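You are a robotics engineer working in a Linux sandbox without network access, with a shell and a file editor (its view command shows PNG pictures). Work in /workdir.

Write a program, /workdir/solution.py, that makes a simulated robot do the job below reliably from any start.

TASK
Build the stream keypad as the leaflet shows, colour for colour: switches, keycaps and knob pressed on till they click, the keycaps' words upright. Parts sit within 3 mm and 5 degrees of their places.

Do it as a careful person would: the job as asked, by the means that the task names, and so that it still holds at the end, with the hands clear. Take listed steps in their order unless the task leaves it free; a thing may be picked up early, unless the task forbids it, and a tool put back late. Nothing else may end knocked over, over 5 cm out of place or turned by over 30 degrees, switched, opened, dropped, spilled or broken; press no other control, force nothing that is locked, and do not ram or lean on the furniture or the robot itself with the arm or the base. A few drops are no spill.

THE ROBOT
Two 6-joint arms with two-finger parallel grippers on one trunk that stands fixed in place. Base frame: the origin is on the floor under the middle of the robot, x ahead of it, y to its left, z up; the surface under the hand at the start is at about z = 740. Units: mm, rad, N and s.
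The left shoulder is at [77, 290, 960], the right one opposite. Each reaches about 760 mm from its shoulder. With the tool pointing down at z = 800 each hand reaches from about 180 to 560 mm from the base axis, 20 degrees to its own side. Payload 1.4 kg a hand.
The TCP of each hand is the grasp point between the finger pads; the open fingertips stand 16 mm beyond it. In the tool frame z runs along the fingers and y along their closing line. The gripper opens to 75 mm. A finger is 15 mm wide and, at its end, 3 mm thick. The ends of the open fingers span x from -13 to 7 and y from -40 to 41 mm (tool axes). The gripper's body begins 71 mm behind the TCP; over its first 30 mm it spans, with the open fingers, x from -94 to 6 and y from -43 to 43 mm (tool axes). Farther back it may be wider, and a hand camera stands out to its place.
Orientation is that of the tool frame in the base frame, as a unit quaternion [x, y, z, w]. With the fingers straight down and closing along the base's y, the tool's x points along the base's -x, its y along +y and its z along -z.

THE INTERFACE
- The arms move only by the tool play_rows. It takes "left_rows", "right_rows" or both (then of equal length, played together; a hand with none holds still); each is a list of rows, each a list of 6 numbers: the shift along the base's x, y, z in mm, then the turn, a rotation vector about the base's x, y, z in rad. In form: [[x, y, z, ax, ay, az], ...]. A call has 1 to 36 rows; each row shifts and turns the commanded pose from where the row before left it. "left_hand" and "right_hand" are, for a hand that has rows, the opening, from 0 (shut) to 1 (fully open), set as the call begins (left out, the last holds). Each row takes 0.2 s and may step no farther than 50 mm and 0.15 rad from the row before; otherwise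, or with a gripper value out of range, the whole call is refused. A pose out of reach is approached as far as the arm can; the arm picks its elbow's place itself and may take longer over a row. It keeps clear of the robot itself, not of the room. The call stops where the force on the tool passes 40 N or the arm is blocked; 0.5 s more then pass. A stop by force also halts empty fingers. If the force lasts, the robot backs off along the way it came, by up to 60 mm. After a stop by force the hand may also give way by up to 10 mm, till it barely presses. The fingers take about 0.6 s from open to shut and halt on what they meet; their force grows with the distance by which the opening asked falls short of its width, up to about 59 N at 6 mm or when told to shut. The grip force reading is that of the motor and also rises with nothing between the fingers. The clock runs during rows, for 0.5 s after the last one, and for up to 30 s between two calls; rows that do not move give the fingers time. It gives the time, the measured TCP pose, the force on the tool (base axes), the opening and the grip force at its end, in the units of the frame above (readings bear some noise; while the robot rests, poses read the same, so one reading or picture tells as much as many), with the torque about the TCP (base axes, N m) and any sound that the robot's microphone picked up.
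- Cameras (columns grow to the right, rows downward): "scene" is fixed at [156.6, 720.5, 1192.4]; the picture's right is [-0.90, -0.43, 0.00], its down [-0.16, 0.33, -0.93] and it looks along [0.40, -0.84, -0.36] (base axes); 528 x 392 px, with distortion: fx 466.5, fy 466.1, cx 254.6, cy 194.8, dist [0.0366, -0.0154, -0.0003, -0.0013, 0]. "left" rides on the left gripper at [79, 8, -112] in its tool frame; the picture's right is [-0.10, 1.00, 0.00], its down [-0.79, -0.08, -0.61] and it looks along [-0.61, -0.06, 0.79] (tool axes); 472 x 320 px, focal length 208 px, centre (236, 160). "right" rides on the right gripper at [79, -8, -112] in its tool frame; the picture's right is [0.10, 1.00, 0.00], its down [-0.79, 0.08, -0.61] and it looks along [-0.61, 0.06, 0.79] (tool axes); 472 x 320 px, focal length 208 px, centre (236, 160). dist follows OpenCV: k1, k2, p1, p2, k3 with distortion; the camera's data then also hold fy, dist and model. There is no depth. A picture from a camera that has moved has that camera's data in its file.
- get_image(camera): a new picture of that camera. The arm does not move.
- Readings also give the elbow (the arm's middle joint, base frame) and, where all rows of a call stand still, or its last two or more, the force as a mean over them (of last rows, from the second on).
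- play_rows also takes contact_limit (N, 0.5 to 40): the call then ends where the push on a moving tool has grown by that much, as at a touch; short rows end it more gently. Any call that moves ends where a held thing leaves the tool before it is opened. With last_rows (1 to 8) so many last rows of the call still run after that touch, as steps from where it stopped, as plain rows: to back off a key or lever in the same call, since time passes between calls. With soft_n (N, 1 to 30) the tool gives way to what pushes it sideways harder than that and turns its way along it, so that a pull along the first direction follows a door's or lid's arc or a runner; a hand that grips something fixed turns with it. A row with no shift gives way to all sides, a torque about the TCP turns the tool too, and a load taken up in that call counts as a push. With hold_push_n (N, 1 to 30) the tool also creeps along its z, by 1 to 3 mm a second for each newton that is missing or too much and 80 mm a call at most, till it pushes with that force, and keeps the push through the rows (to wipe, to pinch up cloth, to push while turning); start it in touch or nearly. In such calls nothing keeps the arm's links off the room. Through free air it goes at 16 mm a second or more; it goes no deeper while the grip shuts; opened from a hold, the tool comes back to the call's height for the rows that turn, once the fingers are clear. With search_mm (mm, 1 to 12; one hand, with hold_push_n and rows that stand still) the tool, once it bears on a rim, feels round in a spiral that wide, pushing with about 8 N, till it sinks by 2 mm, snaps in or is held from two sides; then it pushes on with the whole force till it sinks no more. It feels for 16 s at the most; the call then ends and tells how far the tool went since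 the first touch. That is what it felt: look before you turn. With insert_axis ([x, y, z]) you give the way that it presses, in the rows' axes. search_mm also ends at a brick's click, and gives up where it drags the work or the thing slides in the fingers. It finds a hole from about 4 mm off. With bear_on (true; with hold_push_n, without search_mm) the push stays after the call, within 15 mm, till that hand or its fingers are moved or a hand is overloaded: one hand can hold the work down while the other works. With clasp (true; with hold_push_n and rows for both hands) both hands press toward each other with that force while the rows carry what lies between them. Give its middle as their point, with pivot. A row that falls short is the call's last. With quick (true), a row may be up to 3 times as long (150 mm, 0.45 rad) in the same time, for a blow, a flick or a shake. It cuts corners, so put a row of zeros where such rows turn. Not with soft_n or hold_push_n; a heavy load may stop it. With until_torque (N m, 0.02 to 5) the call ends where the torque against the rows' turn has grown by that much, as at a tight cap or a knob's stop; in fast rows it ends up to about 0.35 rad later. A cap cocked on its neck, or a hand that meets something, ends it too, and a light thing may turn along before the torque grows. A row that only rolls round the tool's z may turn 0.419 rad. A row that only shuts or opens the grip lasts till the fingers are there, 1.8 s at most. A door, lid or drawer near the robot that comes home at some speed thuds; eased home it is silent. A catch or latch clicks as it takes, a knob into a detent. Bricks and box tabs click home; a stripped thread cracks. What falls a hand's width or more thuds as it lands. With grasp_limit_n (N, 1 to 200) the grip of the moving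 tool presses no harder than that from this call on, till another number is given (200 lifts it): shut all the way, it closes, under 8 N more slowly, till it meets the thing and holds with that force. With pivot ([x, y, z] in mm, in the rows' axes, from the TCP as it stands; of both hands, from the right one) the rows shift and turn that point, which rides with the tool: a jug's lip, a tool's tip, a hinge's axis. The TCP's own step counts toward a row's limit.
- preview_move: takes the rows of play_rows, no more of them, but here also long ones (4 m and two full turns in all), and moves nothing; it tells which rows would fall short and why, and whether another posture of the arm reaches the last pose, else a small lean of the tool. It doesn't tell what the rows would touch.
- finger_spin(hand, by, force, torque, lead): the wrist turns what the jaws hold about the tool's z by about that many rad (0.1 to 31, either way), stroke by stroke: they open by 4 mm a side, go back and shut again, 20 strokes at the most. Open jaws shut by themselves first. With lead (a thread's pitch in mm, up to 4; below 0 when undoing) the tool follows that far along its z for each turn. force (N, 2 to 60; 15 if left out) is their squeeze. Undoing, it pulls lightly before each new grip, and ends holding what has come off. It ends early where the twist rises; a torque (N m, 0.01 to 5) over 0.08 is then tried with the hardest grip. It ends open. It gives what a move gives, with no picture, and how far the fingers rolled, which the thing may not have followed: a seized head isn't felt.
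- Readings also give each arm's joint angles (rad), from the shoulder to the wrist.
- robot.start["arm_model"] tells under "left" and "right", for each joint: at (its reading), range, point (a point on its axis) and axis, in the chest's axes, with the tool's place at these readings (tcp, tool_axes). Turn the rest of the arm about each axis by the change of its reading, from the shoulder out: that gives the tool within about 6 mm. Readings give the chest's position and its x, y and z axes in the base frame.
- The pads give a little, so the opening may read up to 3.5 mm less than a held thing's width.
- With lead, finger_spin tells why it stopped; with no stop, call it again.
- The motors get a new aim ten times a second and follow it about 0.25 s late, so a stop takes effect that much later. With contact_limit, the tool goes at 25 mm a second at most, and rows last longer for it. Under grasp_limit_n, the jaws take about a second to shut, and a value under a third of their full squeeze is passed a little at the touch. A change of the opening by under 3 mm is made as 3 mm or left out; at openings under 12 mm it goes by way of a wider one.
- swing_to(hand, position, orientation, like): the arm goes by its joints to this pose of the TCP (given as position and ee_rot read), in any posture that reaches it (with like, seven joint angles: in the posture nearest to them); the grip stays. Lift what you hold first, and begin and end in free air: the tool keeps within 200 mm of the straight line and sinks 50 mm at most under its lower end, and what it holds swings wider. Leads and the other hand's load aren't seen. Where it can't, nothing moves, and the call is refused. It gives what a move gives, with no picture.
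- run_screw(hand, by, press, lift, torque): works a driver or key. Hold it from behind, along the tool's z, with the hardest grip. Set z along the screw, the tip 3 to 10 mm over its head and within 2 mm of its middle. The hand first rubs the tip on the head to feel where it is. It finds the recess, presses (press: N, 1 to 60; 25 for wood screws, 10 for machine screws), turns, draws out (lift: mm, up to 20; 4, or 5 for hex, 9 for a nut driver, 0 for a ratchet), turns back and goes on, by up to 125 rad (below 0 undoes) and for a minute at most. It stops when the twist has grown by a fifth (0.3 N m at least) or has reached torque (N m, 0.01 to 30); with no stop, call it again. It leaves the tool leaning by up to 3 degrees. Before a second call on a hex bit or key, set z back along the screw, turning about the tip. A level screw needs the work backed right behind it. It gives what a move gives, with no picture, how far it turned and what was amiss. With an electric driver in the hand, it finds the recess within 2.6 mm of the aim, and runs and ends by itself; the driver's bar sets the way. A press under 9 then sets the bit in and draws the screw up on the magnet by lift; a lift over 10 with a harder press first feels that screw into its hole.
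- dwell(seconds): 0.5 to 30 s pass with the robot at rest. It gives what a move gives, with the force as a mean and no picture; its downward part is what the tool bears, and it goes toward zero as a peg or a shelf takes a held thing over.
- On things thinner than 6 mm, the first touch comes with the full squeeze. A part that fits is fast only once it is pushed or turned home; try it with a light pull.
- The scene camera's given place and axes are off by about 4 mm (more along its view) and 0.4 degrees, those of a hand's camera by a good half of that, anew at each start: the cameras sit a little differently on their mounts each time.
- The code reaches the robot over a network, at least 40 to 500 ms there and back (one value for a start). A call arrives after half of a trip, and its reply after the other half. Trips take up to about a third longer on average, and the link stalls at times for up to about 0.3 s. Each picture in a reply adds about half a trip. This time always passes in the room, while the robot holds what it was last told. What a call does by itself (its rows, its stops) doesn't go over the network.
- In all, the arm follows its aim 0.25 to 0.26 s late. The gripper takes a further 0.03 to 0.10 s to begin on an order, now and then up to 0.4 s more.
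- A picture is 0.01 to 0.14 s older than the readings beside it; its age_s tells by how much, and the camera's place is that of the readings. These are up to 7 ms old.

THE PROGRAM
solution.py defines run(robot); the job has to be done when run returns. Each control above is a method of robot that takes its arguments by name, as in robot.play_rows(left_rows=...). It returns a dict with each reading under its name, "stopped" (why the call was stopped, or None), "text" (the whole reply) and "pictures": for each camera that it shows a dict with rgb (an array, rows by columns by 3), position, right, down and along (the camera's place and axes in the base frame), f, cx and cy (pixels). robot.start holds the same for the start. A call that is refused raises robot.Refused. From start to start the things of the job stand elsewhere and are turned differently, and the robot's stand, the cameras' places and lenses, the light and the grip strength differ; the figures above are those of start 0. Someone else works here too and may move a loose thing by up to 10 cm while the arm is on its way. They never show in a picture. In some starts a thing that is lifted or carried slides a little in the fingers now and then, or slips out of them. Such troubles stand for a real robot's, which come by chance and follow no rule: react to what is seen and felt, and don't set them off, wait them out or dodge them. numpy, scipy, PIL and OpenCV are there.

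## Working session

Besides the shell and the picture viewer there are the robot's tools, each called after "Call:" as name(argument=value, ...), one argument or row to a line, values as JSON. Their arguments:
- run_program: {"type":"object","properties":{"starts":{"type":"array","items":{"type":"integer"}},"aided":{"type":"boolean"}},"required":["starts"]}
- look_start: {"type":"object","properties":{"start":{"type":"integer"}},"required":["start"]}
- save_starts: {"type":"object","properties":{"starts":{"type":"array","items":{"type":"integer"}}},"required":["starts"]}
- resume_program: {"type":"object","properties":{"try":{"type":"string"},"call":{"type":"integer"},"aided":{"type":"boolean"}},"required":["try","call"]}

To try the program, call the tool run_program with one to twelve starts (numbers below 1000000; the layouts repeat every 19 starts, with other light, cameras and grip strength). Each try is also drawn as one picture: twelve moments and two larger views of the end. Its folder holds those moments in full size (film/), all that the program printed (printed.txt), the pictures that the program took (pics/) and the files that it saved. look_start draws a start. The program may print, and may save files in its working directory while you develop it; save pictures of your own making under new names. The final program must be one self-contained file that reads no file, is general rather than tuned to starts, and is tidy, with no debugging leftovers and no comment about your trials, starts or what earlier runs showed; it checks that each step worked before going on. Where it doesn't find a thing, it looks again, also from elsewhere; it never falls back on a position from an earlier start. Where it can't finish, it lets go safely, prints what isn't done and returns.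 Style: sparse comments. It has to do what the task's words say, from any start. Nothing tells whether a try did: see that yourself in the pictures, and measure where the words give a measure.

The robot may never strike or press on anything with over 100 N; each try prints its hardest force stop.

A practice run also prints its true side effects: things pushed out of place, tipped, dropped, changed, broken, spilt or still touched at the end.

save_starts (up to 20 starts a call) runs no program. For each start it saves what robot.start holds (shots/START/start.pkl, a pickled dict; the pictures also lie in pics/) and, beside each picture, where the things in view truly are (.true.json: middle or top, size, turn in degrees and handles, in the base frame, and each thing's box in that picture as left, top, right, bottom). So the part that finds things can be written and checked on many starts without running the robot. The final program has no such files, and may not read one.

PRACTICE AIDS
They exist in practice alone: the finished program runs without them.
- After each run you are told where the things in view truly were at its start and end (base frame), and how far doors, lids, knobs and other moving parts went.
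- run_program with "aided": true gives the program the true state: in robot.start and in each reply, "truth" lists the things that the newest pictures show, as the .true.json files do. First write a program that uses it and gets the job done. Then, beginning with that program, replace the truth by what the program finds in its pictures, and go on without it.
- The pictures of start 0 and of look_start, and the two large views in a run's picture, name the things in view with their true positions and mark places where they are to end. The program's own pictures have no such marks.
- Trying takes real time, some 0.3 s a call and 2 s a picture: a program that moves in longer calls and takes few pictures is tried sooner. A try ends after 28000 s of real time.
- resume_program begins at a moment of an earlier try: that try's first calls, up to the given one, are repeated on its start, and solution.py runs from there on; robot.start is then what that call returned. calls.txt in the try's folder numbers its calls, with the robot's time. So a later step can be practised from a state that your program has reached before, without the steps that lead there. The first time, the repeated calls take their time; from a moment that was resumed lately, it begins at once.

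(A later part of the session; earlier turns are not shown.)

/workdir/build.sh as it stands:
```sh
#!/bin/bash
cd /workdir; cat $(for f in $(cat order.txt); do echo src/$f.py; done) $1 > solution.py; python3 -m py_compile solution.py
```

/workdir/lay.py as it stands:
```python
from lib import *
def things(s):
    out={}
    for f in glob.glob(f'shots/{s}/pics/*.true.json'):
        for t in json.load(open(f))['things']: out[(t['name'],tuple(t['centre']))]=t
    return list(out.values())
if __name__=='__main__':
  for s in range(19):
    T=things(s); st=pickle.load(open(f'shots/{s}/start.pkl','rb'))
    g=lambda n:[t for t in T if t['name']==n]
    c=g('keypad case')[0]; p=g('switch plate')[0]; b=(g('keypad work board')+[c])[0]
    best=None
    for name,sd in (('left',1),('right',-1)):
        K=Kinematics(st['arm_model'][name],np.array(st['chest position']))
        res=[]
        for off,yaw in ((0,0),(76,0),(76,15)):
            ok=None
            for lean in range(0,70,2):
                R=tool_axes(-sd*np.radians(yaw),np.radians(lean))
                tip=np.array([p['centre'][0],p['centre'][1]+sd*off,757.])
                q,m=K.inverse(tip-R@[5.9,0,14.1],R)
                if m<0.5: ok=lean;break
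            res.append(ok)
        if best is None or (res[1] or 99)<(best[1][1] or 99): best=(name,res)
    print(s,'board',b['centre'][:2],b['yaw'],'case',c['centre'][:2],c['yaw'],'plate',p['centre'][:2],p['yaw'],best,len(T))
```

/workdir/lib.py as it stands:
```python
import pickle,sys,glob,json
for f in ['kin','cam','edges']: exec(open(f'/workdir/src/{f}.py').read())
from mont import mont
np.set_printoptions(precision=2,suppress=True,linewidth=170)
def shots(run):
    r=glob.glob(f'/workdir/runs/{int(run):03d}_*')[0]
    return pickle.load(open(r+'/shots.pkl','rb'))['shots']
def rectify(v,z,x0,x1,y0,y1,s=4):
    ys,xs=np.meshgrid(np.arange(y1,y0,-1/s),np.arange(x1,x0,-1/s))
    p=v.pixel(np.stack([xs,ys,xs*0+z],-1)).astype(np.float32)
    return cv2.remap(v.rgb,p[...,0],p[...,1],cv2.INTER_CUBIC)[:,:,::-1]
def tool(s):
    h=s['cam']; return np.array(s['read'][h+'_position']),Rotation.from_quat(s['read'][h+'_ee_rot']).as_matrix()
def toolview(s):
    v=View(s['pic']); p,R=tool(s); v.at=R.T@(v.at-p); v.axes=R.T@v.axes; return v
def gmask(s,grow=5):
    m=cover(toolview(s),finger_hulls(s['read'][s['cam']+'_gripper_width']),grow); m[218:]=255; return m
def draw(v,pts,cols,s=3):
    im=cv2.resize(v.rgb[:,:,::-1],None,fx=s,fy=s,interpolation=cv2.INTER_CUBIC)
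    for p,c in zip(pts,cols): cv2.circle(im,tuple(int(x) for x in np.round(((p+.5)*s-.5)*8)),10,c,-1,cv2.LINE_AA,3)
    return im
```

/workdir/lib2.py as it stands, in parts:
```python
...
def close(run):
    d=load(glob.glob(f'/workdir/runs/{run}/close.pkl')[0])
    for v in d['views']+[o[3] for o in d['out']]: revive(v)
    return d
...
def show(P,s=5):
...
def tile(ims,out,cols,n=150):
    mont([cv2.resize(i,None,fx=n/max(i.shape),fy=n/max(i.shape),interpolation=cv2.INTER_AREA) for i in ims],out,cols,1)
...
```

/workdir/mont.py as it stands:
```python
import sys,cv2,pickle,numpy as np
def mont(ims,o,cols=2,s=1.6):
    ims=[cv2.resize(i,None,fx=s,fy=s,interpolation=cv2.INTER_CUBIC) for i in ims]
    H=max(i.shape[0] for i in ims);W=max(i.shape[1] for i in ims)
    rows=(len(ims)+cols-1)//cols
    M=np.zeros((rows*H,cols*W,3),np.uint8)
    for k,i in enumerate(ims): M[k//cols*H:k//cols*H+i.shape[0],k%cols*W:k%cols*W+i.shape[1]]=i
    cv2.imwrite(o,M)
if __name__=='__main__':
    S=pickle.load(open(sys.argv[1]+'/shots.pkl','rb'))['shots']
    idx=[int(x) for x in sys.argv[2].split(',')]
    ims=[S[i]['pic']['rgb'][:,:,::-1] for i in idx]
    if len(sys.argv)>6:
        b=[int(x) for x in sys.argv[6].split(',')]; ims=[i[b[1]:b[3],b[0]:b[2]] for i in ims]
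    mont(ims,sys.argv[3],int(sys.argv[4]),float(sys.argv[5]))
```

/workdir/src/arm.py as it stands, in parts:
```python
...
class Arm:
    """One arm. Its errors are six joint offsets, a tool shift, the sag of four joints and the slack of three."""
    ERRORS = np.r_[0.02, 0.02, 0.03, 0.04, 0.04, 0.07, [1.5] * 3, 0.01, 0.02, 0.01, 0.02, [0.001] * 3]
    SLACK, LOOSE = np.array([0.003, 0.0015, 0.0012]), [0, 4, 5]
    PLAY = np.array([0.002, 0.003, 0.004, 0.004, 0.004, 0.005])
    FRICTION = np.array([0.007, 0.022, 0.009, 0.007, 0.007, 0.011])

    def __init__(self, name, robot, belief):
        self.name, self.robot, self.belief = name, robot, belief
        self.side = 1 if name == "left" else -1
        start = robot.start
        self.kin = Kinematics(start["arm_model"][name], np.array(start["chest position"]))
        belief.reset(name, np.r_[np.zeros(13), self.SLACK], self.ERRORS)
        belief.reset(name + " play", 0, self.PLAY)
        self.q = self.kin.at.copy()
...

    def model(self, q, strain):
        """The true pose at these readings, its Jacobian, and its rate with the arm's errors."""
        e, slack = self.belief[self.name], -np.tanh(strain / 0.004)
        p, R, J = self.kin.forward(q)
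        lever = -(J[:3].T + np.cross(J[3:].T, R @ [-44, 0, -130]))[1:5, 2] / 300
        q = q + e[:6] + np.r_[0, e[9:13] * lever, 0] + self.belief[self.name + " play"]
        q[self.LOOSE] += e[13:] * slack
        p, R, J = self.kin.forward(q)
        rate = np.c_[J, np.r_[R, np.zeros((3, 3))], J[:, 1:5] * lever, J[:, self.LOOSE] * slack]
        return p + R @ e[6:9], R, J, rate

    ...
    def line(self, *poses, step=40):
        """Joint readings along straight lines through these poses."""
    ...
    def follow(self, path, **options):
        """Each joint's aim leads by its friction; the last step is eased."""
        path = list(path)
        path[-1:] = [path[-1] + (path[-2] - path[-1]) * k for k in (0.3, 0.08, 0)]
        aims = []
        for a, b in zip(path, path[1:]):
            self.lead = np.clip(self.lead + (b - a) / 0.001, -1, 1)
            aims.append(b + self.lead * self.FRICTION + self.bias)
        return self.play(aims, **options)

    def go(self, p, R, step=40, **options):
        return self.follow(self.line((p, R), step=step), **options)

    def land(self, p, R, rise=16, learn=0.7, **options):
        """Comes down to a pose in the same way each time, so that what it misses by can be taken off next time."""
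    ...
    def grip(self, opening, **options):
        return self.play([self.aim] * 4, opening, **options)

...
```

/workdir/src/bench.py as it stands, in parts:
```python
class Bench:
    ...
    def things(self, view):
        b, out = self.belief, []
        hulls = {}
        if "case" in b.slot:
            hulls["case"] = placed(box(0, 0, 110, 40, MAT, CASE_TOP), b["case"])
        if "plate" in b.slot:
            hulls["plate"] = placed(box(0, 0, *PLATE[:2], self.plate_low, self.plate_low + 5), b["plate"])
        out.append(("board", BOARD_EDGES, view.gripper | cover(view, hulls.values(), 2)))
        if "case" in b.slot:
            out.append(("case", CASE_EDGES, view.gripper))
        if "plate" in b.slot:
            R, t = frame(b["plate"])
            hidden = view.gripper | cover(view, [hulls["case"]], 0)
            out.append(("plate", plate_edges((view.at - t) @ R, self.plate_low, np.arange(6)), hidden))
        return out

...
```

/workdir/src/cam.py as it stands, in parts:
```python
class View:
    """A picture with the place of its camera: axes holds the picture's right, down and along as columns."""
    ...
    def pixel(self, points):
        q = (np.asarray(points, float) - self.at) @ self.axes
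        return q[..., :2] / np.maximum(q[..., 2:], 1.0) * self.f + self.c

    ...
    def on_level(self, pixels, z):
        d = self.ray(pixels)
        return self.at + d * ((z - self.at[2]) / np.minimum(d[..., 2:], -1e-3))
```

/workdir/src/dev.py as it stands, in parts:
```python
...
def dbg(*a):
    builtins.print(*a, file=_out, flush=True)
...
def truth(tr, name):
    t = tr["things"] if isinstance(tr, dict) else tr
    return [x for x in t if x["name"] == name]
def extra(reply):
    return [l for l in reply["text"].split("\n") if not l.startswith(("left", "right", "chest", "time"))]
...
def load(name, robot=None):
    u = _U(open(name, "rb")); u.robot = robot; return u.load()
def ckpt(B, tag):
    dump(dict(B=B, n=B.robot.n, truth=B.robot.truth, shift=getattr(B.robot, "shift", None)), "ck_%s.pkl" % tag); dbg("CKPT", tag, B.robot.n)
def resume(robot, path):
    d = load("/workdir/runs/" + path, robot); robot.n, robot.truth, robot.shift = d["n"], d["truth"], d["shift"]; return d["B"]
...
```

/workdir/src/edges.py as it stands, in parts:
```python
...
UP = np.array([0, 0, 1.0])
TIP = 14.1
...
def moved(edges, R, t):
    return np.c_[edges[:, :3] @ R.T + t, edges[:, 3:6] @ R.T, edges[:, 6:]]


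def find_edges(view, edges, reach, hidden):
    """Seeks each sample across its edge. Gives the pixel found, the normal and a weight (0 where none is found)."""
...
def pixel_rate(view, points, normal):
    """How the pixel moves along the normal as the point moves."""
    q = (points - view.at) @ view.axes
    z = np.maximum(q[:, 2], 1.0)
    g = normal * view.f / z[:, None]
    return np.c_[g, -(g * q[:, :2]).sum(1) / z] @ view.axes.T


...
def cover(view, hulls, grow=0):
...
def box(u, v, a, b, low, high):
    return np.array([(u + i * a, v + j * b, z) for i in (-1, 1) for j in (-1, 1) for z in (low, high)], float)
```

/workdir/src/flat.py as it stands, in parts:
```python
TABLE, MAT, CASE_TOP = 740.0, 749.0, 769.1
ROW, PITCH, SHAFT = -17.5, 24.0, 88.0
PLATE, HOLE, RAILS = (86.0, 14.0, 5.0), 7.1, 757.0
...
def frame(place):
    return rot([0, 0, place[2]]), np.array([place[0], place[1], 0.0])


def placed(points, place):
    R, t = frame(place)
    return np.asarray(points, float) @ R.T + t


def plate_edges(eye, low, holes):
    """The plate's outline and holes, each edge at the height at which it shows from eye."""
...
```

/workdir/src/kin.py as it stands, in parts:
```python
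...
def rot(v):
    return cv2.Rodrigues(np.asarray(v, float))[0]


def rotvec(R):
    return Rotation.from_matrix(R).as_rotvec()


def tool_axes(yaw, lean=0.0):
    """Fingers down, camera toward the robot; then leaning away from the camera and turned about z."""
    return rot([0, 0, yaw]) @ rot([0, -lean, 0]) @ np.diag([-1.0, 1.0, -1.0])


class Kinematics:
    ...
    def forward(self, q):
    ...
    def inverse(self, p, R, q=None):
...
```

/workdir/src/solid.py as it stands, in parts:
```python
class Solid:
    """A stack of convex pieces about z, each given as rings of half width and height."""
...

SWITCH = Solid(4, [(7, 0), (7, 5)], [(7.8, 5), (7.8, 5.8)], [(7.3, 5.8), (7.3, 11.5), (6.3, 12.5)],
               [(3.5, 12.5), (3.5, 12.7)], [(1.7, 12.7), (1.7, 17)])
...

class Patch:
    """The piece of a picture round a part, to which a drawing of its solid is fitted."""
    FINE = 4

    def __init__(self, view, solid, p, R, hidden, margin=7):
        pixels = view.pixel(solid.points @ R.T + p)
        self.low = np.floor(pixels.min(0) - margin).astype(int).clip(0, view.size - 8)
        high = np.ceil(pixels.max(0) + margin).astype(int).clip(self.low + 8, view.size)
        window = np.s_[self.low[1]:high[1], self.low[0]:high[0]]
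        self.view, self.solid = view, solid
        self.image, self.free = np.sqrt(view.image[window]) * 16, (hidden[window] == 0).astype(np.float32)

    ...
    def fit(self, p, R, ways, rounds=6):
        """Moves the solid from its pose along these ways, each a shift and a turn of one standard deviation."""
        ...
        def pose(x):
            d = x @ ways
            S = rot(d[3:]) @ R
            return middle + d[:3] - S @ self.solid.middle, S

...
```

View /workdir/v/a.png

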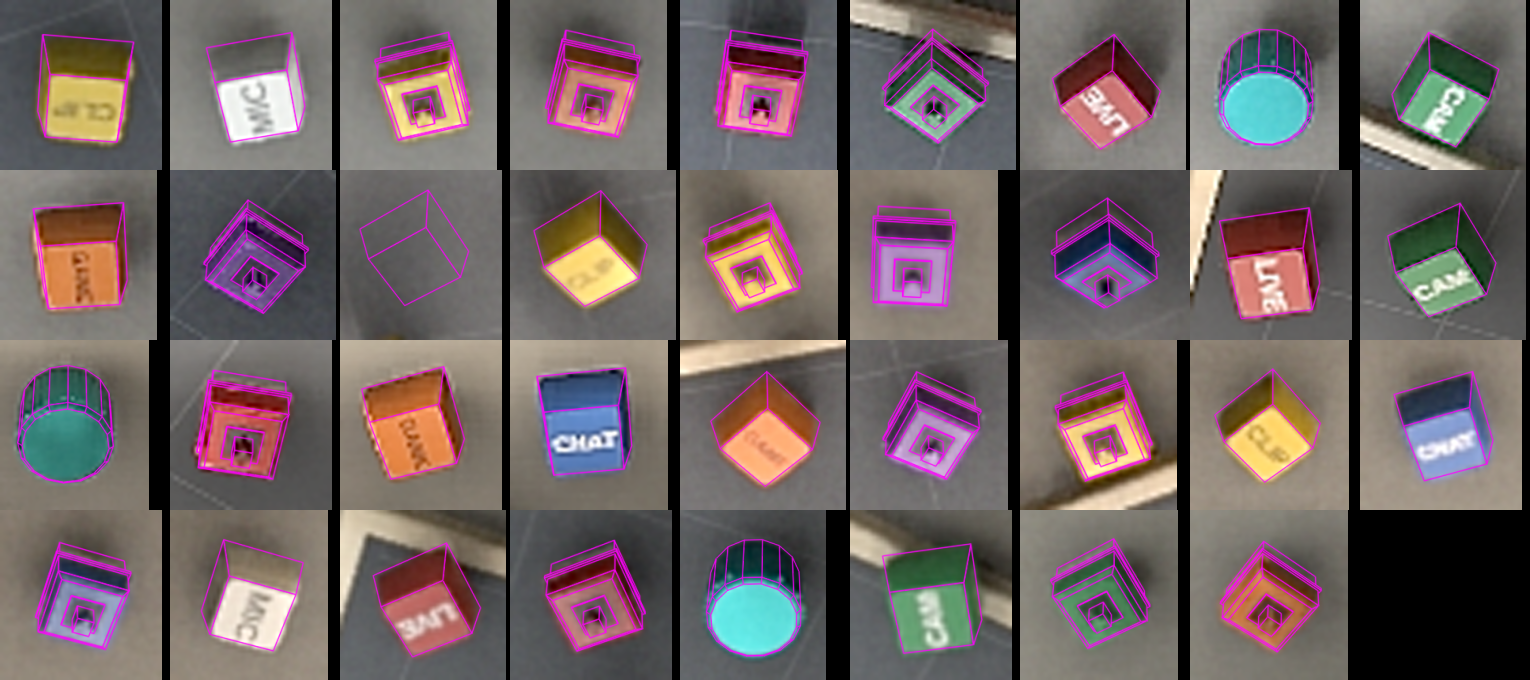

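```bash
cd /workdir; sed -i 's|np.sqrt(view.image\[window\]) \* 16|view.image[window]|' src/solid.py; sed -i 's|im=(P.image/16)\*\*2; m=.*|im=P.image|' lib2.py
cat > t_shape.py <<'E'
exec(open('lib2.py').read())
def sw(a): return Solid(4,[(7,0),(7,a[0])],[(a[1],a[0]),(a[1],a[0]+a[2])],[(a[3],a[0]+a[2]),(a[4],a[5]),(a[6],a[7])],[(a[8],a[7]),(a[8],a[7]+.2)],[(a[9],a[7]+.2),(a[9],a[10])])
def kc(a): return Solid(4,[(a[0],0),(a[1],a[2]),(a[3],a[4])])
def kn(a): return Solid(16,[(a[0],0),(a[0],a[1]),(a[2],a[3])])
name,mk,a={'s':('keypad switch',sw,[5,7.8,.8,7.3,7.3,11.5,6.3,12.5,3.5,1.7,16.6]),'k':('stream keycap',kc,[9,8.4,4,7.3,11]),'n':('volume knob',kn,[11,16,10,17])}[sys.argv[1]]
a=np.array(a,float); data=[]
for r in ('012_start0','012_start7','012_start4','012_start10'):
    d=close(r)
    for t,c,y,v in d['out'][0::2]:
        if t['name']!=name or t['tilt']>5: continue
        p=np.r_[c[:2],t['foot_top_z'][0]]; R=rot([0,0,y]); S=mk(a)
        P=Patch(v,S,p,R,v.gripper); P.fit(p,R,np.diag([3,3,.5,0,0,.3])[[0,1,2,5]],8)
        if np.ptp(P.image)>60: data.append([P,np.diag([3,3,.3,0,0,.3])[[0,1,2,5]],p[2]])
from lib import shots
from lay import things
for i in (13,14,15,16,17,19):
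    s=shots(5)[i]; v=View(s['pic']); g=np.zeros((320,472),np.uint8)
    pts={'s':{13:[(173,75)],14:[(123,60)],15:[(160,85)],16:[(38,87),(405,88)],17:[(360,38),(92,36)]},'k':{16:[(333,50)],13:[(438,52)]},'n':{19:[(310,70)]}}[sys.argv[1]].get(i,[])
    for px in pts:
        S=mk(a); z=749 if i==19 else 740; p=v.on_level(np.array(px,float),z+S.height*.55); p[2]=z
        best=min((Patch(v,S,p,rot([0,0,y]),g,12).fit(p,rot([0,0,y]),np.diag([3,3,3,.03,.03,.3]),16) for y in np.arange(0,1.57,.2)),key=lambda P:P.cost/P.free.size)
        data.append([Patch(v,S,best.p,best.R,g).fit(best.p,best.R,np.diag([3,3,3,.02,.02,.3])),np.diag([3,3,3,.02,.02,.3]),None])
def total(a,keep=False):
    S=mk(a); c=0
    for P,w,z in data:
        P.solid=S; p,R=P.p.copy(),P.R
        p0,R0=p.copy(),R
        if z: p[2]=z
        P.fit(p,R,w,4); c+=P.cost
        if not keep: P.p,P.R=p0,R0
    return c
for it in range(4):
    c0=total(a,True); print(it,round(c0),a,flush=True)
    for k in range(len(a)):
        h=0.3; e=np.eye(len(a))[k]*h; c0=total(a); cp,cm=total(a+e),total(a-e)
        a[k]+=np.clip(h*(cm-cp)/(2*max(cp+cm-2*c0,1e-3)),-.5,.5)
print(total(a,True),a)
tile([show(P) for P,_,z in data if z is None],'v/%s.png'%sys.argv[1],7,200)
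E
(python3 t_shape.py s > /tmp/s.txt &  python3 t_shape.py k; python3 t_shape.py n; wait; cat /tmp/s.txt); python3 -c "
import cv2,numpy as np
from mont import mont
a=[cv2.imread('v/%s.png'%k) for k in 'skn']; h=max(x.shape[0] for x in a)
a=[np.pad(x,((0,h-x.shape[0]),(0,1400-x.shape[1]),(0,0))) for x in a]
cv2.imwrite('v/a.png',np.vstack([a[0],np.hstack([a[1][:,:400],a[2][:,:1000]])]))"
```

```text
0 13192 [ 9.   8.4  4.   7.3 11. ]
1 12772 [ 8.51  7.9   3.5   7.46 11.  ]
2 12804 [ 8.6   8.4   4.    7.47 10.98]
3 12783 [ 8.58  7.91  4.5   7.46 11.07]
12748.852375030518 [ 8.56  8.2   4.43  7.46 11.08]
0 2027 [11. 16. 10. 17.]
1 2016 [11.15 16.07 10.12 16.96]
2 1999 [11.2  15.68 10.49 16.96]
3 1979 [11.38 15.63 10.4  16.61]
1956.7931518554688 [11.4  15.33 10.39 16.46]
0 8889 [ 5.   7.8  0.8  7.3  7.3 11.5  6.3 12.5  3.5  1.7 16.6]
1 8165 [ 4.5   7.66  0.85  7.32  7.12 11.62  6.25 12.37  3.46  1.2  16.82]
2 8083 [ 4.65  7.65  0.97  7.31  7.12 11.6   6.15 12.31  3.42  1.2  16.8 ]
3 8091 [ 4.57  7.62  0.88  7.28  7.07 11.59  6.11 12.27  3.41  1.18 16.65]
8083.002182006836 [ 4.71  7.58  0.71  7.26  7.04 11.58  6.08 12.25  3.4   1.16 16.64]
```

View /workdir/v/a.png

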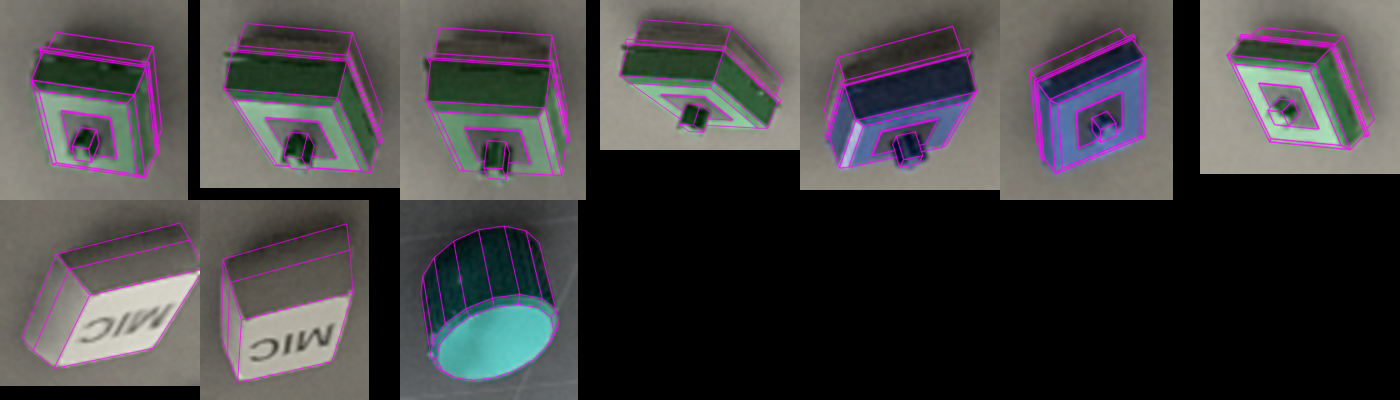

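```bash
cd /workdir; python3 - <<'E'
s=open('src/solid.py').read()
a=s.index('SWITCH = Solid'); b=s.index('class Patch')
s=s[:a]+'''SWITCH = Solid(4, [(7, 0), (7, 4.8)], [(7.65, 4.8), (7.65, 5.6)], [(7.27, 5.6), (7.05, 11.6), (6.1, 12.3)],
               [(3.4, 12.3), (3.4, 12.5)], [(1.3, 12.5), (1.3, 16.7)])
KEYCAP = Solid(4, [(8.75, 0), (7.45, 11)])
KNOB = Solid(16, [(11.3, 0), (11.3, 15.6), (10.4, 16.7)])


'''+s[b:]
open('src/solid.py','w').write(s)
s=open('src/flat.py').read()
s+='''

def fit_plate(view, p, R, sigma, hidden, reaches=(6, 4, 3, 2)):
    """The plate's pose in all six ways from one picture, and the share of its edges that fit."""
    x, sigma = np.zeros(6), np.array(sigma, float)
    for reach in reaches:
        S = rot(x[3:]) @ R
        edges = plate_edges((view.at - p - x[:3]) @ S, 0, np.arange(6))
        pixels, normal, weight, seen = find_edges(view, moved(edges, S, p + x[:3]), reach, hidden)
        loose = max(1.0, reach / 2.5)
        for _ in range(4):
            arms = edges[:, :3] @ (rot(x[3:]) @ R).T
            miss = ((view.pixel(arms + p + x[:3]) - pixels) * normal).sum(1)
            g = pixel_rate(view, arms + p + x[:3], normal)
            J = np.c_[g, np.cross(arms, g)]
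            w = 0.25 * weight / loose ** 2 / (1 + (miss / (0.7 * loose)) ** 2) ** 2
            x -= np.linalg.solve(J.T @ (J * w[:, None]) + np.diag(sigma ** -2), J.T @ (w * miss) + x / sigma ** 2)
    return p + x[:3], rot(x[3:]) @ R, ((np.abs(miss) < 0.8) & (weight > 0)).sum() / max(seen.sum(), 40)
'''
open('src/flat.py','w').write(s)
s=open('src/bench.py').read()
s=s.replace('''        if "plate" in b.slot:
            hulls["plate"]''','''        if self.plate_held:
            view.gripper = view.gripper | view.load
        elif "plate" in b.slot:
            hulls["plate"]''').replace('''        if "plate" in b.slot:
            R, t''','''        if "plate" in b.slot and not self.plate_held:
            R, t''')
open('src/bench.py','w').write(s)
E
cat > x1.py <<'E'
rad = np.radians
def tr(robot, name):
    return [(t["centre"], t["yaw"], t["tilt"], t["foot_top_z"]) for t in truth(robot.truth, name)]
def err(A, p, R):
    p1, R1 = A.pose(); return np.r_[p1 - p, np.degrees(rotvec(R1 @ R.T))]
E
cat > e9.py <<'E'
def main(robot):
    B = resume(robot, "012_start4/ck_cal.pkl"); b = B.belief; L, Rt = B.arms; A = L
    lean = rad(36); d = 4.5
    def target():
        x, y, yaw = b["plate"]; R = tool_axes(yaw + np.pi / 2, lean)
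        corner = np.array([x, y, RAILS + 5 - d]) - rot([0, 0, yaw + np.pi / 2]) @ [(d / np.tan(lean) - d * np.tan(lean)) / 2, 0, 0]
        return corner - R @ [5.9, 0, TIP], R
    p, R = target()
    A.go(p + [-60, 0, 70], R, opening=21); A.go(p + [-10, 0, 25], R); B.look(A)
    for i in range(3):
        p, R = target(); A.land(p + 9 * UP, R); v = B.look(A); dbg("hover", err(A, p + 9 * UP, R), v.tally, A.bias * 1e3)
    p, R = target(); A.land(p, R); v = B.look(A); dbg("in", err(A, p, R), v.tally, A.force)
    A.grip(0); v = B.look(A); dbg("gripped", err(A, p, R), A.width, v.tally, A.force, tr(robot, "switch plate"))
    ckpt(B, "grip")
    Rp, tp = frame(b["plate"]); tp = tp + RAILS * UP
    hold = [v.R.T @ (tp - v.p), v.R.T @ Rp]; B.plate_held = True
    def look():
        v = A.look()
        pp, RR, share = fit_plate(v, v.p + v.R @ hold[0], v.R @ hold[1], [1.5, 1.5, 1.5, .05, .05, .05], v.gripper)
        hold[:] = v.R.T @ (pp - v.p), v.R.T @ RR
        v.load = cover(v, [box(0, 0, *PLATE[:2], 0, 5) @ RR.T + pp], 3)
        B.fit(v)
        Rc, tc = frame(b["case"]); pp, RR = v.p + v.R @ hold[0], v.R @ hold[1]
        dbg("  held", hold[0], "%.2f" % share, "on case", (pp - tc) @ Rc - [ROW, 0, CASE_TOP], np.degrees(rotvec(Rc.T @ RR)), v.tally, A.force, tr(robot, "switch plate"))
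    A.go(p + 35 * UP, R); look()
    def over(h):
        Rc, tc = frame(b["case"]); R = Rc @ hold[1].T
        return placed([ROW, 0, CASE_TOP + h], b["case"]) - R @ hold[0], R
    A.go(*over(35)); look()
    for i in range(3):
        A.land(*over(11)); look()
    ckpt(B, "over")
    A.land(*over(0)); look(); dbg(extra(A.reply))
    A.go(*over(-5), step=3); look(); dbg(extra(A.reply))
    A.grip(21); look(); p, R = A.pose(); A.go(p + 40 * UP, R); A.look(); dbg(tr(robot, "switch plate"), tr(robot, "keypad case"))
    ckpt(B, "plate")
E
cat x1.py e9.py > /tmp/e.py; ./build.sh /tmp/e.py; grep -n "^ *\(19\|20\|21\)\b" runs/012_start4/calls.txt | cut -c1-150; head -5 runs/012_start4/calls.txt | cut -c1-200
```

```text
19:19 23.2 s get_image
20:20 25.7 s play_rows
21:21 30.6 s play_rows
1 2.6 s play_rows
2 5.0 s play_rows
3 7.0 s play_rows
4 7.1 s get_image
5 8.9 s play_rows
```

Call:
resume_program(
  try="012_start4",
  call=20,
  aided=true,
)

```text
start 4: the program ran to its end; ended at 64 s after 31 calls; force stops 0; side effects: none; picture: runs/013_start4/film.png
truly, at the start (base frame, mm): keypad case middle [527.0, 30.0, 766.0], turned -90.0 degrees; switch plate middle [617.0, 30.0, 759.0], turned -90.0 degrees; keypad switch middle [439.0, -204.0, 757.0], turned -138.0 degrees; stream keycap middle [267.0, 13.0, 745.0], turned -77.0 degrees; keypad switch middle [349.0, 193.0, 748.0], turned 176.0 degrees; stream keycap middle [367.0, -178.0, 754.0], turned -142.0 degrees; keypad switch middle [292.0, 58.0, 748.0], turned 21.0 degrees; stream keycap middle [383.0, 257.0, 754.0], turned 34.0 degrees; keypad switch middle [271.0, -122.0, 748.0], turned -12.0 degrees; stream keycap middle [377.0, -222.0, 754.0], turned -45.0 degrees; keypad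 switch middle [484.0, 234.0, 757.0], turned -130.0 degrees; stream keycap middle [306.0, 131.0, 745.0], turned 69.0 degrees; keypad switch middle [309.0, -56.0, 748.0], turned -164.0 degrees; stream keycap middle [262.0, 151.0, 745.0], turned 0.0 degrees; volume knob middle [482.0, -189.0, 757.0], turned -52.0 degrees; keypad work board middle [522.0, 30.0, 748.0], turned -90.0 degrees
truly, at the end (base frame, mm): keypad case middle [498.0, 35.0, 766.0], turned -88.0 degrees; switch plate middle [528.0, 58.0, 771.0], turned -90.0 degrees; keypad switch middle [439.0, -204.0, 757.0], turned -139.0 degrees; stream keycap middle [267.0, 13.0, 745.0], turned -77.0 degrees; keypad switch middle [349.0, 193.0, 748.0], turned 176.0 degrees; stream keycap middle [367.0, -178.0, 754.0], turned -142.0 degrees; keypad switch middle [292.0, 58.0, 748.0], turned 21.0 degrees; stream keycap middle [383.0, 257.0, 754.0], turned 34.0 degrees; keypad switch middle [271.0, -122.0, 748.0], turned -12.0 degrees; stream keycap middle [377.0, -222.0, 754.0], turned -45.0 degrees; keypad switch middle [484.0, 234.0, 757.0], turned -130.0 degrees; stream keycap middle [306.0, 131.0, 745.0], turned 69.0 degrees; keypad switch middle [309.0, -56.0, 748.0], turned -164.0 degrees; stream keycap middle [262.0, 151.0, 745.0], turned 0.0 degrees; volume knob middle [482.0, -189.0, 757.0], turned -52.0 degrees; keypad work board middle [522.0, 30.0, 748.0], turned -90.0 degrees
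```

```bash
cd /workdir; cat runs/013_start4/out.txt | cut -c1-260; ls runs/013_start4/pics | grep png | tr '\n' ' '; cat > pics.py <<'E'
import sys,glob,cv2
from mont import mont
r=sys.argv[1]; fs=sorted(glob.glob(f'runs/{r}*/pics/*.png')); sel=sys.argv[2].split(',')
ims=[]
for s in sel:
    f=[x for x in fs if x.split('/')[-1].startswith('%03d'%int(s))] if not s.startswith('-') else [fs[int(s)]]
    im=cv2.imread(f[0])
    if len(sys.argv)>5:
        b=[int(x) for x in sys.argv[5].split(',')]; im=im[b[1]:b[3],b[0]:b[2]]
    ims.append(im)
mont(ims,'v/a.png',int(sys.argv[3]),float(sys.argv[4]))
E
python3 pics.py 013 -13,-12,-11,-10,-9,-8 3 1.1 0,0,472,230
```

```text
hover [-1.94  2.6   1.07  0.24  0.48  0.36] {'board': (76, 64), 'case': (99, 37), 'plate': (116, 108)} [ 0.68  4.11 -3.74 -5.25 -1.29  0.1 ]
hover [ 0.35  0.39  0.92  0.   -0.08 -0.09] {'board': (69, 56), 'case': (93, 32), 'plate': (117, 112)} [ 0.87  6.49 -6.39 -3.2  -0.96  1.81]
hover [-0.94 -0.83  0.3  -0.12  0.23 -0.01] {'board': (68, 53), 'case': (97, 34), 'plate': (117, 111)} [ 0.4   5.39 -3.18 -7.38  1.04  0.08]
in [-0.27 -0.77  1.07  0.01 -0.11  0.16] {'board': (57, 41), 'case': (103, 33), 'plate': (111, 105)} [-1.3 -0.3  1.6]
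gripped [-0.58 -0.17 -0.11  0.16  0.01  0.08] 8.8 {'board': (56, 41), 'case': (105, 37), 'plate': (109, 107)} [-2.48  0.3   2.59] [([617.0, 30.0, 759.0], -90.0, 0, [757.0, 762.0])]
CKPT grip 33
  held [ 4.49 -0.09 15.72] 0.99 on case [25.22 86.66 -1.46] [-3.61  1.09 -0.2 ] {'board': (86, 7), 'case': (109, 8)} [-0.7  0.2 -3.1] [([609.0, 34.0, 768.0], -90.0, 3, [763.0, 773.0])]
  held [ 2.96  0.17 18.33] 0.96 on case [-2.1  -1.56 19.72] [1.8  3.62 1.76] {'board': (156, 58), 'case': (167, 23)} [ 5.  -3.3 -2.6] [([524.0, 61.0, 790.0], -89.0, 5, [781.0, 799.0])]
  held [ 2.96  0.21 18.56] 0.96 on case [-2.54 -4.83  3.52] [-0.42  0.86 -0.71] {'board': (193, 149), 'case': (56, 6)} [ 0.4 -0.6  0.6] [([521.0, 61.0, 775.0], -91.0, 1, [771.0, 779.0])]
  held [ 2.53  0.18 18.82] 0.89 on case [ 0.13 -1.82  7.19] [-1.44  0.11 -0.01] {'board': (195, 148), 'case': (94, 7)} [-0.1 -0.3  0.6] [([524.0, 59.0, 779.0], -90.0, 0, [776.0, 782.0])]
  held [ 2.59  0.15 18.72] 0.92 on case [-0.26 -0.25 10.67] [ 0.03  0.13 -0.08] {'board': (189, 150), 'case': (120, 9)} [-0.1 -1.  -0.1] [([525.0, 59.0, 782.0], -90.0, 1, [779.0, 785.0])]
CKPT over 43
  held [ 2.32  0.13 18.99] 0.69 on case [-0.24 -0.87  0.15] [-0.51  0.07  0.09] {'board': (179, 143), 'case': (59, 8)} [-0.6  0.4  2.2] [([525.0, 59.0, 772.0], -90.0, 1, [769.0, 775.0])]
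[]
  held [ 3.29  0.19 18.45] 0.63 on case [1.25 1.09 0.18] [ 2.5   0.05 -0.35] {'board': (172, 121), 'case': (51, 5)} [-2.7  1.7  3.2] [([528.0, 58.0, 772.0], -90.0, 2, [769.0, 775.0])]
[]
  held [ 3.21  2.66 20.2 ] 0.81 on case [ 1.16  6.67 -0.49] [-8.02 -0.25 -1.4 ] {'board': (167, 120), 'case': (98, 9)} [-0.05 -0.18  1.92] [([528.0, 58.0, 771.0], -90.0, 0, [769.0, 774.0])]
[([528.0, 58.0, 771.0], -90.0, 0, [769.0, 774.0])] [([498.0, 35.0, 766.0], -88.0, 0, [749.0, 783.0])]
CKPT plate 51
029_left.png 031_left.png 034_left.png 036_left.png 039_left.png 041_left.png 043_left.png 045_left.png 048_left.png 051_left.png 053_left.png 056_left.png 058_left.png 060_left.png 062_left.png 
```

View /workdir/v/a.png

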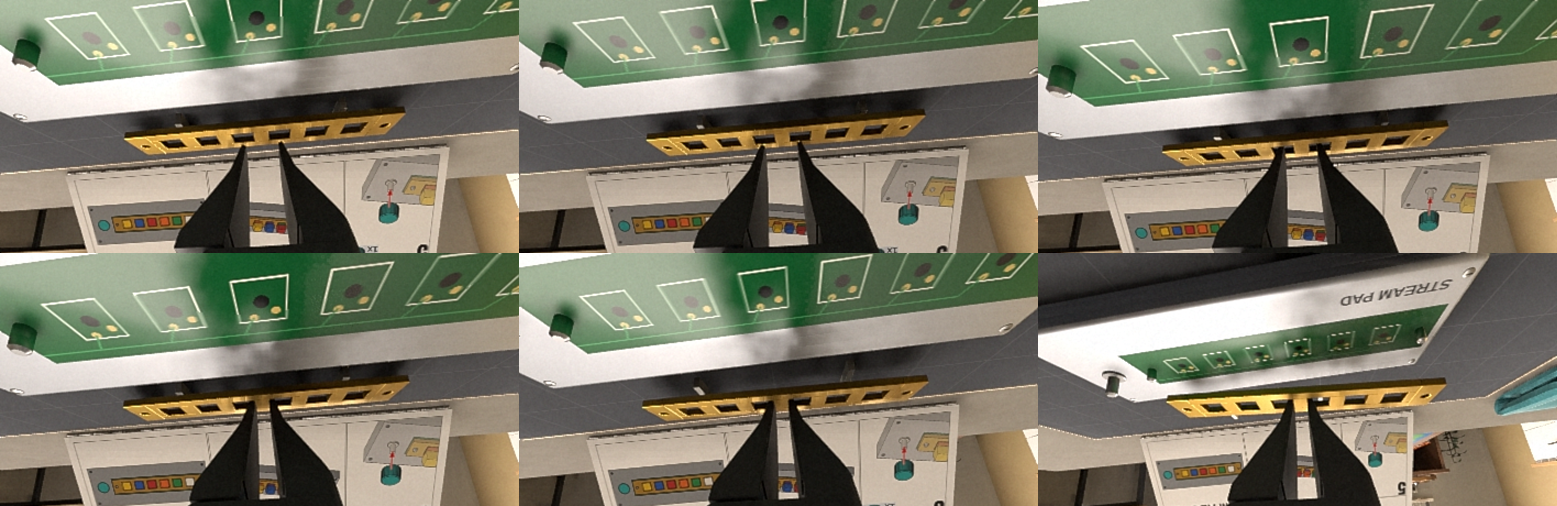

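```bash
cd /workdir; cat > lg.py <<'E'
import pickle,sys,glob,numpy as np
np.set_printoptions(precision=1,suppress=True,linewidth=200)
L=pickle.load(open(glob.glob(f'runs/{sys.argv[1]}*/log.pkl')[0],'rb'))['log']
a,b=int(sys.argv[2]),int(sys.argv[3])
for i,(n,kw,r) in list(enumerate(L))[a:b]:
    if n=='get_image':
        for c,p in r['pictures'].items(): print(i,'img',c,np.array(p['position']))
        continue
    for h in ('left','right'):
        if h+'_rows' in kw or kw.get('hand')==h:
            rows=np.array(kw.get(h+'_rows',np.zeros((1,6))))
            print(i,h[0],len(rows),rows.sum(0)*[1,1,1,57,57,57],{k:v for k,v in kw.items() if 'rows' not in k},'->',r[h+'_position'],'F',r[h+'_force'],'w',r[h+'_gripper_width'],'t',r['time'],r['stopped'] or '',[l for l in r['text'].split('\n') if not l.startswith(('left','right','chest','time'))] or '')
E
python3 lg.py 013 0 19; sed -n 20,24p runs/013_start4/calls.txt
```

```text
0 l 14 [ 305.9 -351.5 -115.    -1.   -31.7   -0.3] {'left_hand': 0.28} -> [554.3, 31.8, 836.7] F [-5.3, 4.6, 0.0] w 21.2 t 29.1  
1 l 4 [ 51.3   7.8 -46.   -0.1   0.3  -0.7] {} -> [605.6, 35.5, 793.5] F [-7.6, 2.6, 0.6] w 21.2 t 30.6  
2 img left [478.4  45.4 844.1]
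3 l 11 [  7.8   3.  -19.5  -0.1  -0.3   0.6] {} -> [612.1, 37.0, 778.7] F [-2.5, 1.4, 1.5] w 21.2 t 33.5  
4 img left [485.   45.5 829.6]
5 l 11 [ 1.1 -1.2 -0.8 -0.2 -0.4 -0.2] {} -> [613.9, 35.4, 778.6] F [0.6, -0.7, 1.3] w 21.2 t 36.4  
6 img left [486.4  44.9 827.9]
7 l 11 [-0.3 -0.2 -0.6  0.   0.   0.1] {} -> [612.8, 34.4, 777.7] F [-1.7, 1.2, 0.8] w 21.2 t 39.3  
8 img left [485.6  43.8 827.8]
9 l 11 [ 0.5  0.8 -9.3  0.1 -0.2 -0. ] {} -> [614.0, 34.3, 769.7] F [-1.3, -0.3, 1.6] w 21.2 t 42.2  
10 img left [486.3  43.9 818.5]
11 l 4 [0. 0. 0. 0. 0. 0.] {'left_hand': 0.0} -> [613.7, 34.6, 768.1] F [-3.3, 0.4, 3.5] w 8.8 t 44.0  
12 img left [486.   44.1 817.6]
13 l 4 [ 8.1 -4.7 65.1 -1.3 -2.4 -0.2] {} -> [607.8, 38.4, 779.9] F [-0.7, 0.2, -3.1] w 8.8 t 45.5  
14 img left [481.9  47.4 834.2]
15 l 5 [-96.3  21.9   5.3   0.3  -1.3   0.8] {} -> [517.0, 62.7, 801.0] F [5.0, -3.3, -2.6] w 8.8 t 47.2  
16 img left [389.7  70.9 851.7]
17 l 11 [ -6.3  10.7 -43.7  -1.    5.9  -2.3] {} -> [515.0, 66.0, 786.1] F [0.4, -0.6, 0.6] w 8.8 t 50.1  
18 img left [391.4  80.  843.4]
20 25.7 s play_rows
21 29.1 s play_rows
22 30.6 s play_rows
23 30.7 s get_image
24 33.5 s play_rows
```

```bash
cd /workdir; cat > fr.py <<'E'
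from lib import *
np.set_printoptions(precision=1,suppress=True,linewidth=200)
def data(runs):
    out=[]
    log=[]
    for r,n in runs:
        d=pickle.load(open(glob.glob(f'runs/{r}/log.pkl')[0],'rb'))
        if not log: st=d['start']
        log+=d['log'][:n]
    for h in ('left','right'):
        K=Kinematics(st['arm_model'][h],np.array(st['chest position'])); p,R,_=K.forward(K.at); qp=K.at.copy(); aim=K.at.copy()
        for n,kw,r in log:
            if h+'_rows' not in kw: continue
            if r['stopped']: break
            A=[]
            for row in kw[h+'_rows']:
                p=p+row[:3]; R=rot(row[3:])@R; aim,_=K.inverse(p,R,aim); A.append(aim)
            q=np.array(r[h+'_joint angles'])[K.use]
            if len(A)>=4:
                last=A[-1]-A[-4]; s=np.sign(last)*(np.abs(last)>.004)*(np.sign(last)==np.sign(A[-1]-A[-2]))
                P,RR,J=K.forward(q); lever=-(J[:3].T+np.cross(J[3:].T,RR@[-44,0,-130]))[:,2]
                out.append((h,(aim-q)*1e3,s,lever,q,np.abs(q-qp)))
            qp=q
    return out
for runs in ([('012_start0',999)],[('012_start7',999)],[('012_start10',999)],[('012_start4',999)],[('012_start4',20),('013_start4',13)]):
    D=data(runs); print(runs,len(D))
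    for j in range(6):
        X=np.array([(d[1][j],d[2][j],d[3][j]) for d in D if d[2][j]!=0 and d[5][j]>.015])
        if j==1: print('   ',sorted([(int(x[2]),int(x[1]),int(x[0])) for x in X])[::2])
        A=np.c_[np.ones(len(X)),X[:,1]]; c=np.linalg.lstsq(A,X[:,0],rcond=None)[0]; print('  j',j,len(X),c,'sd %.1f'%np.std(A@c-X[:,0]),end=';')
    print()
E
python3 fr.py
```

```text
[('012_start0', 999)] 40
  j 0 27 [-0.2  7.3] sd 2.2;    [(225, -1, -10), (227, -1, -15), (228, 1, 13), (309, 1, 16), (336, -1, -22), (380, -1, -28), (387, 1, 17), (390, -1, -21), (402, 1, -2), (412, 1, 24), (416, 1, 19), (427, 1, 21), (440, 1, 21), (455, 1, 24), (462, 1, 25), (466, 1, 21), (492, 1, 34), (514, 1, 35), (517, 1, 26)]
  j 1 38 [-0.3 20.8] sd 7.4;  j 2 40 [-3.6 11.7] sd 10.0;  j 3 39 [-0.3 11.4] sd 7.3;  j 4 11 [-1.  10.3] sd 2.7;  j 5 16 [-1.  12.5] sd 3.3;
[('012_start7', 999)] 39
  j 0 25 [-0.3  6.3] sd 2.4;    [(222, -1, -8), (226, -1, -16), (229, -1, -23), (309, 1, 17), (381, -1, -29), (388, 1, 12), (427, 1, 21), (429, 1, 12), (432, -1, -31), (461, 1, 24), (479, 1, 27), (481, 1, 27), (498, 1, 13), (517, 1, 27), (525, -1, -40), (539, 1, 25), (567, 1, 21)]
  j 1 34 [-1.9 22.8] sd 8.2;  j 2 38 [-2.  13.1] sd 9.8;  j 3 37 [-0.2 11.1] sd 6.7;  j 4 11 [-0.8 10. ] sd 4.6;  j 5 16 [-1.1 11.3] sd 4.3;
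[('012_start10', 999)] 40
  j 0 27 [0.1 7. ] sd 2.7;    [(212, -1, -19), (225, -1, -10), (226, -1, -17), (228, -1, -19), (268, -1, -19), (289, -1, -17), (310, 1, 16), (317, 1, 15), (337, 1, 16), (344, 1, 20), (372, 1, 17), (386, 1, 21), (393, 1, 21), (404, 1, -27), (408, -1, -29), (421, 1, 21), (427, 1, 23), (457, -1, -33), (471, 1, 19), (505, 1, 26)]
  j 1 39 [-1.2 18.3] sd 10.2;  j 2 40 [-2.6 14.4] sd 5.0;  j 3 39 [-1.8 11.7] sd 5.3;  j 4 11 [ 0.9 11. ] sd 2.4;  j 5 17 [ 0.7 12.6] sd 3.7;
[('012_start4', 999)] 40
  j 0 25 [0.5 7.3] sd 2.1;    [(225, 1, 9), (227, 1, 9), (228, -1, -20), (252, -1, -13), (300, 1, 16), (310, 1, 17), (311, -1, -18), (327, 1, 21), (330, 1, 14), (350, 1, 21), (360, 1, 21), (379, 1, 18), (386, 1, 17), (386, 1, 21), (401, 1, 20), (404, 1, 17), (427, 1, 26), (435, 1, 21), (484, 1, 18)]
  j 1 38 [-0.2 18.5] sd 6.2;  j 2 39 [-3.3 12.4] sd 4.4;  j 3 40 [-1.8 13.9] sd 4.3;  j 4 11 [ 0.6 10.7] sd 2.8;  j 5 16 [ 0.2 11.6] sd 3.7;
[('012_start4', 20), ('013_start4', 13)] 19
  j 0 14 [1.4 7.1] sd 1.6;    [(226, -1, -11), (227, 1, 11), (310, 1, 17), (386, 1, 19), (403, 1, -8), (427, 1, 26), (553, 1, 32)]
  j 1 13 [ 1.2 16.7] sd 9.6;  j 2 16 [-5.1 13.9] sd 4.3;  j 3 17 [-0.4 11.2] sd 4.5;  j 4 12 [ 1.1 11. ] sd 2.8;  j 5 14 [ 1.7 12.7] sd 3.5;
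```

```bash
cd /workdir; python3 - <<'E'
src=open('fr.py').read(); exec(src[:src.index('for runs in')])
np.set_printoptions(precision=3)
D=sum((data([(r,999)]) for r in ('012_start0','012_start7','012_start10','012_start4','011_start0','011_start7')),[])+data([('012_start4',20),('013_start4',13)])
for j in (1,2,3):
    X=np.array([(d[1][j],d[2][j],d[3][j],d[3][1]) for d in D if d[2][j]!=0 and d[5][j]>.015])
    A=np.c_[np.ones(len(X)),X[:,2],X[:,1],X[:,1]*np.abs(X[:,2])]
    c=least_squares(lambda c:A@c-X[:,0],np.zeros(4),loss='cauchy',f_scale=4).x; r=A@c-X[:,0]
    print(j,len(X),c,'mad %.1f'%(1.48*np.median(np.abs(r))),X[:,2].min(),X[:,2].max())
E
```

```text
1 209 [ 1.559 -0.009  0.869  0.058] mad 4.8 212.485380345924 574.3743779190156
2 230 [-7.469  0.011 -1.41   0.055] mad 7.2 198.19881218918425 320.28088951645634
3 219 [1.001 0.022 6.41  0.232] mad 6.3 -12.129940109857792 70.54366889523908
```

```bash
cd /workdir; python3 - <<'E'
s=open('src/arm.py').read()
s=s.replace('''    FRICTION = np.array([0.007, 0.022, 0.009, 0.007, 0.007, 0.011])
''','''    FRICTION, LOADED = np.array([7, 1, 0, 6.4, 9, 12]) / 1e3, np.array([0, 57, 45, 200, 0, 0]) / 1e6
''')
s=s.replace('''        p, R, J = self.kin.forward(q)
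        lever = -(J[:3].T + np.cross(J[3:].T, R @ [-44, 0, -130]))[1:5, 2] / 300
''','''        lever = self.levers(q)[1:5] / 300
''')
s=s.replace('''    def model(self, q, strain):''','''    def levers(self, q):
        """The arm of the gripper's weight about each joint."""
        _, R, J = self.kin.forward(q)
        return -(J[:3].T + np.cross(J[3:].T, R @ [-44, 0, -130]))[:, 2]

    def model(self, q, strain):''')
s=s.replace("aims.append(b + self.lead * self.FRICTION + self.bias)","aims.append(b + self.lead * (self.FRICTION + self.LOADED * np.abs(self.levers(b))) + self.bias)")
s=s.replace('''    def go(self, p, R, step=40, **options):
        return self.follow(self.line((p, R), step=step), **options)
''','''    def go(self, p, R, via=(), step=40, within=6, **options):
        """Moves through free air, and once more if it ends too far off."""
        for _ in range(4):
            path = self.line(*via, (p, R), step=step)
            if not self.follow(path, **options):
                return False
            if np.linalg.norm(self.pose()[0] - p) < within:
                return True
            via, self.bias = (), np.clip(self.bias + 0.6 * (path[-1] - self.q), -0.03, 0.03)
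        return False

    def slide(self, p, R, step=4, **options):
        """Moves slowly where the tool may touch something."""
        return self.follow(self.line((p, R), step=step), **options)
''')
open('src/arm.py','w').write(s)
s=open('e9.py').read()
a=s.index('    lean = rad(36)'); b=s.index('    Rp, tp = frame')
s=s[:a].replace("012_start4/ck_cal.pkl","013_start4/ck_grip.pkl")+"    p, R = A.pose(); v = B.look(A)\n"+s[b:]
s=s.replace("A.go(*over(-5), step=3)","A.slide(*over(-5))").replace("A.land(*over(0))","A.land(*over(0), learn=0)")
open('e10.py','w').write(s)
E
cat > mk.sh <<'E'
#!/bin/bash
cd /workdir; cat x1.py $1 > /tmp/e.py; ./build.sh /tmp/e.py
E
chmod +x mk.sh; ./mk.sh e10.py
```

```text
(no output)
```

Call:
resume_program(
  try="013_start4",
  call=33,
  aided=true,
)

```text
start 4: the program ran to its end; ended at 70 s after 24 calls; force stops 0; side effects: none; picture: runs/014_start4/film.png
truly, at the start (base frame, mm): keypad case middle [527.0, 30.0, 766.0], turned -90.0 degrees; switch plate middle [617.0, 30.0, 759.0], turned -90.0 degrees; keypad switch middle [439.0, -204.0, 757.0], turned -138.0 degrees; stream keycap middle [267.0, 13.0, 745.0], turned -77.0 degrees; keypad switch middle [349.0, 193.0, 748.0], turned 176.0 degrees; stream keycap middle [367.0, -178.0, 754.0], turned -142.0 degrees; keypad switch middle [292.0, 58.0, 748.0], turned 21.0 degrees; stream keycap middle [383.0, 257.0, 754.0], turned 34.0 degrees; keypad switch middle [271.0, -122.0, 748.0], turned -12.0 degrees; stream keycap middle [377.0, -222.0, 754.0], turned -45.0 degrees; keypad switch middle [484.0, 234.0, 757.0], turned -130.0 degrees; stream keycap middle [306.0, 131.0, 745.0], turned 69.0 degrees; keypad switch middle [309.0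, -56.0, 748.0], turned -164.0 degrees; stream keycap middle [262.0, 151.0, 745.0], turned 0.0 degrees; volume knob middle [482.0, -189.0, 757.0], turned -52.0 degrees; keypad work board middle [522.0, 30.0, 748.0], turned -90.0 degrees
truly, at the end (base frame, mm): keypad case middle [527.0, 30.0, 766.0], turned -90.0 degrees; switch plate middle [532.0, 56.0, 776.0], turned -91.0 degrees; keypad switch middle [439.0, -204.0, 757.0], turned -139.0 degrees; stream keycap middle [267.0, 13.0, 745.0], turned -77.0 degrees; keypad switch middle [349.0, 193.0, 748.0], turned 176.0 degrees; stream keycap middle [367.0, -178.0, 754.0], turned -142.0 degrees; keypad switch middle [292.0, 58.0, 748.0], turned 21.0 degrees; stream keycap middle [383.0, 257.0, 754.0], turned 34.0 degrees; keypad switch middle [271.0, -122.0, 748.0], turned -12.0 degrees; stream keycap middle [377.0, -222.0, 754.0], turned -45.0 degrees; keypad switch middle [484.0, 234.0, 757.0], turned -130.0 degrees; stream keycap middle [306.0, 131.0, 745.0], turned 69.0 degrees; keypad switch middle [309.0, -56.0, 748.0], turned -164.0 degrees; stream keycap middle [262.0, 151.0, 745.0], turned 0.0 degrees; volume knob middle [482.0, -189.0, 757.0], turned -52.0 degrees; keypad work board middle [522.0, 30.0, 748.0], turned -90.0 degrees
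```

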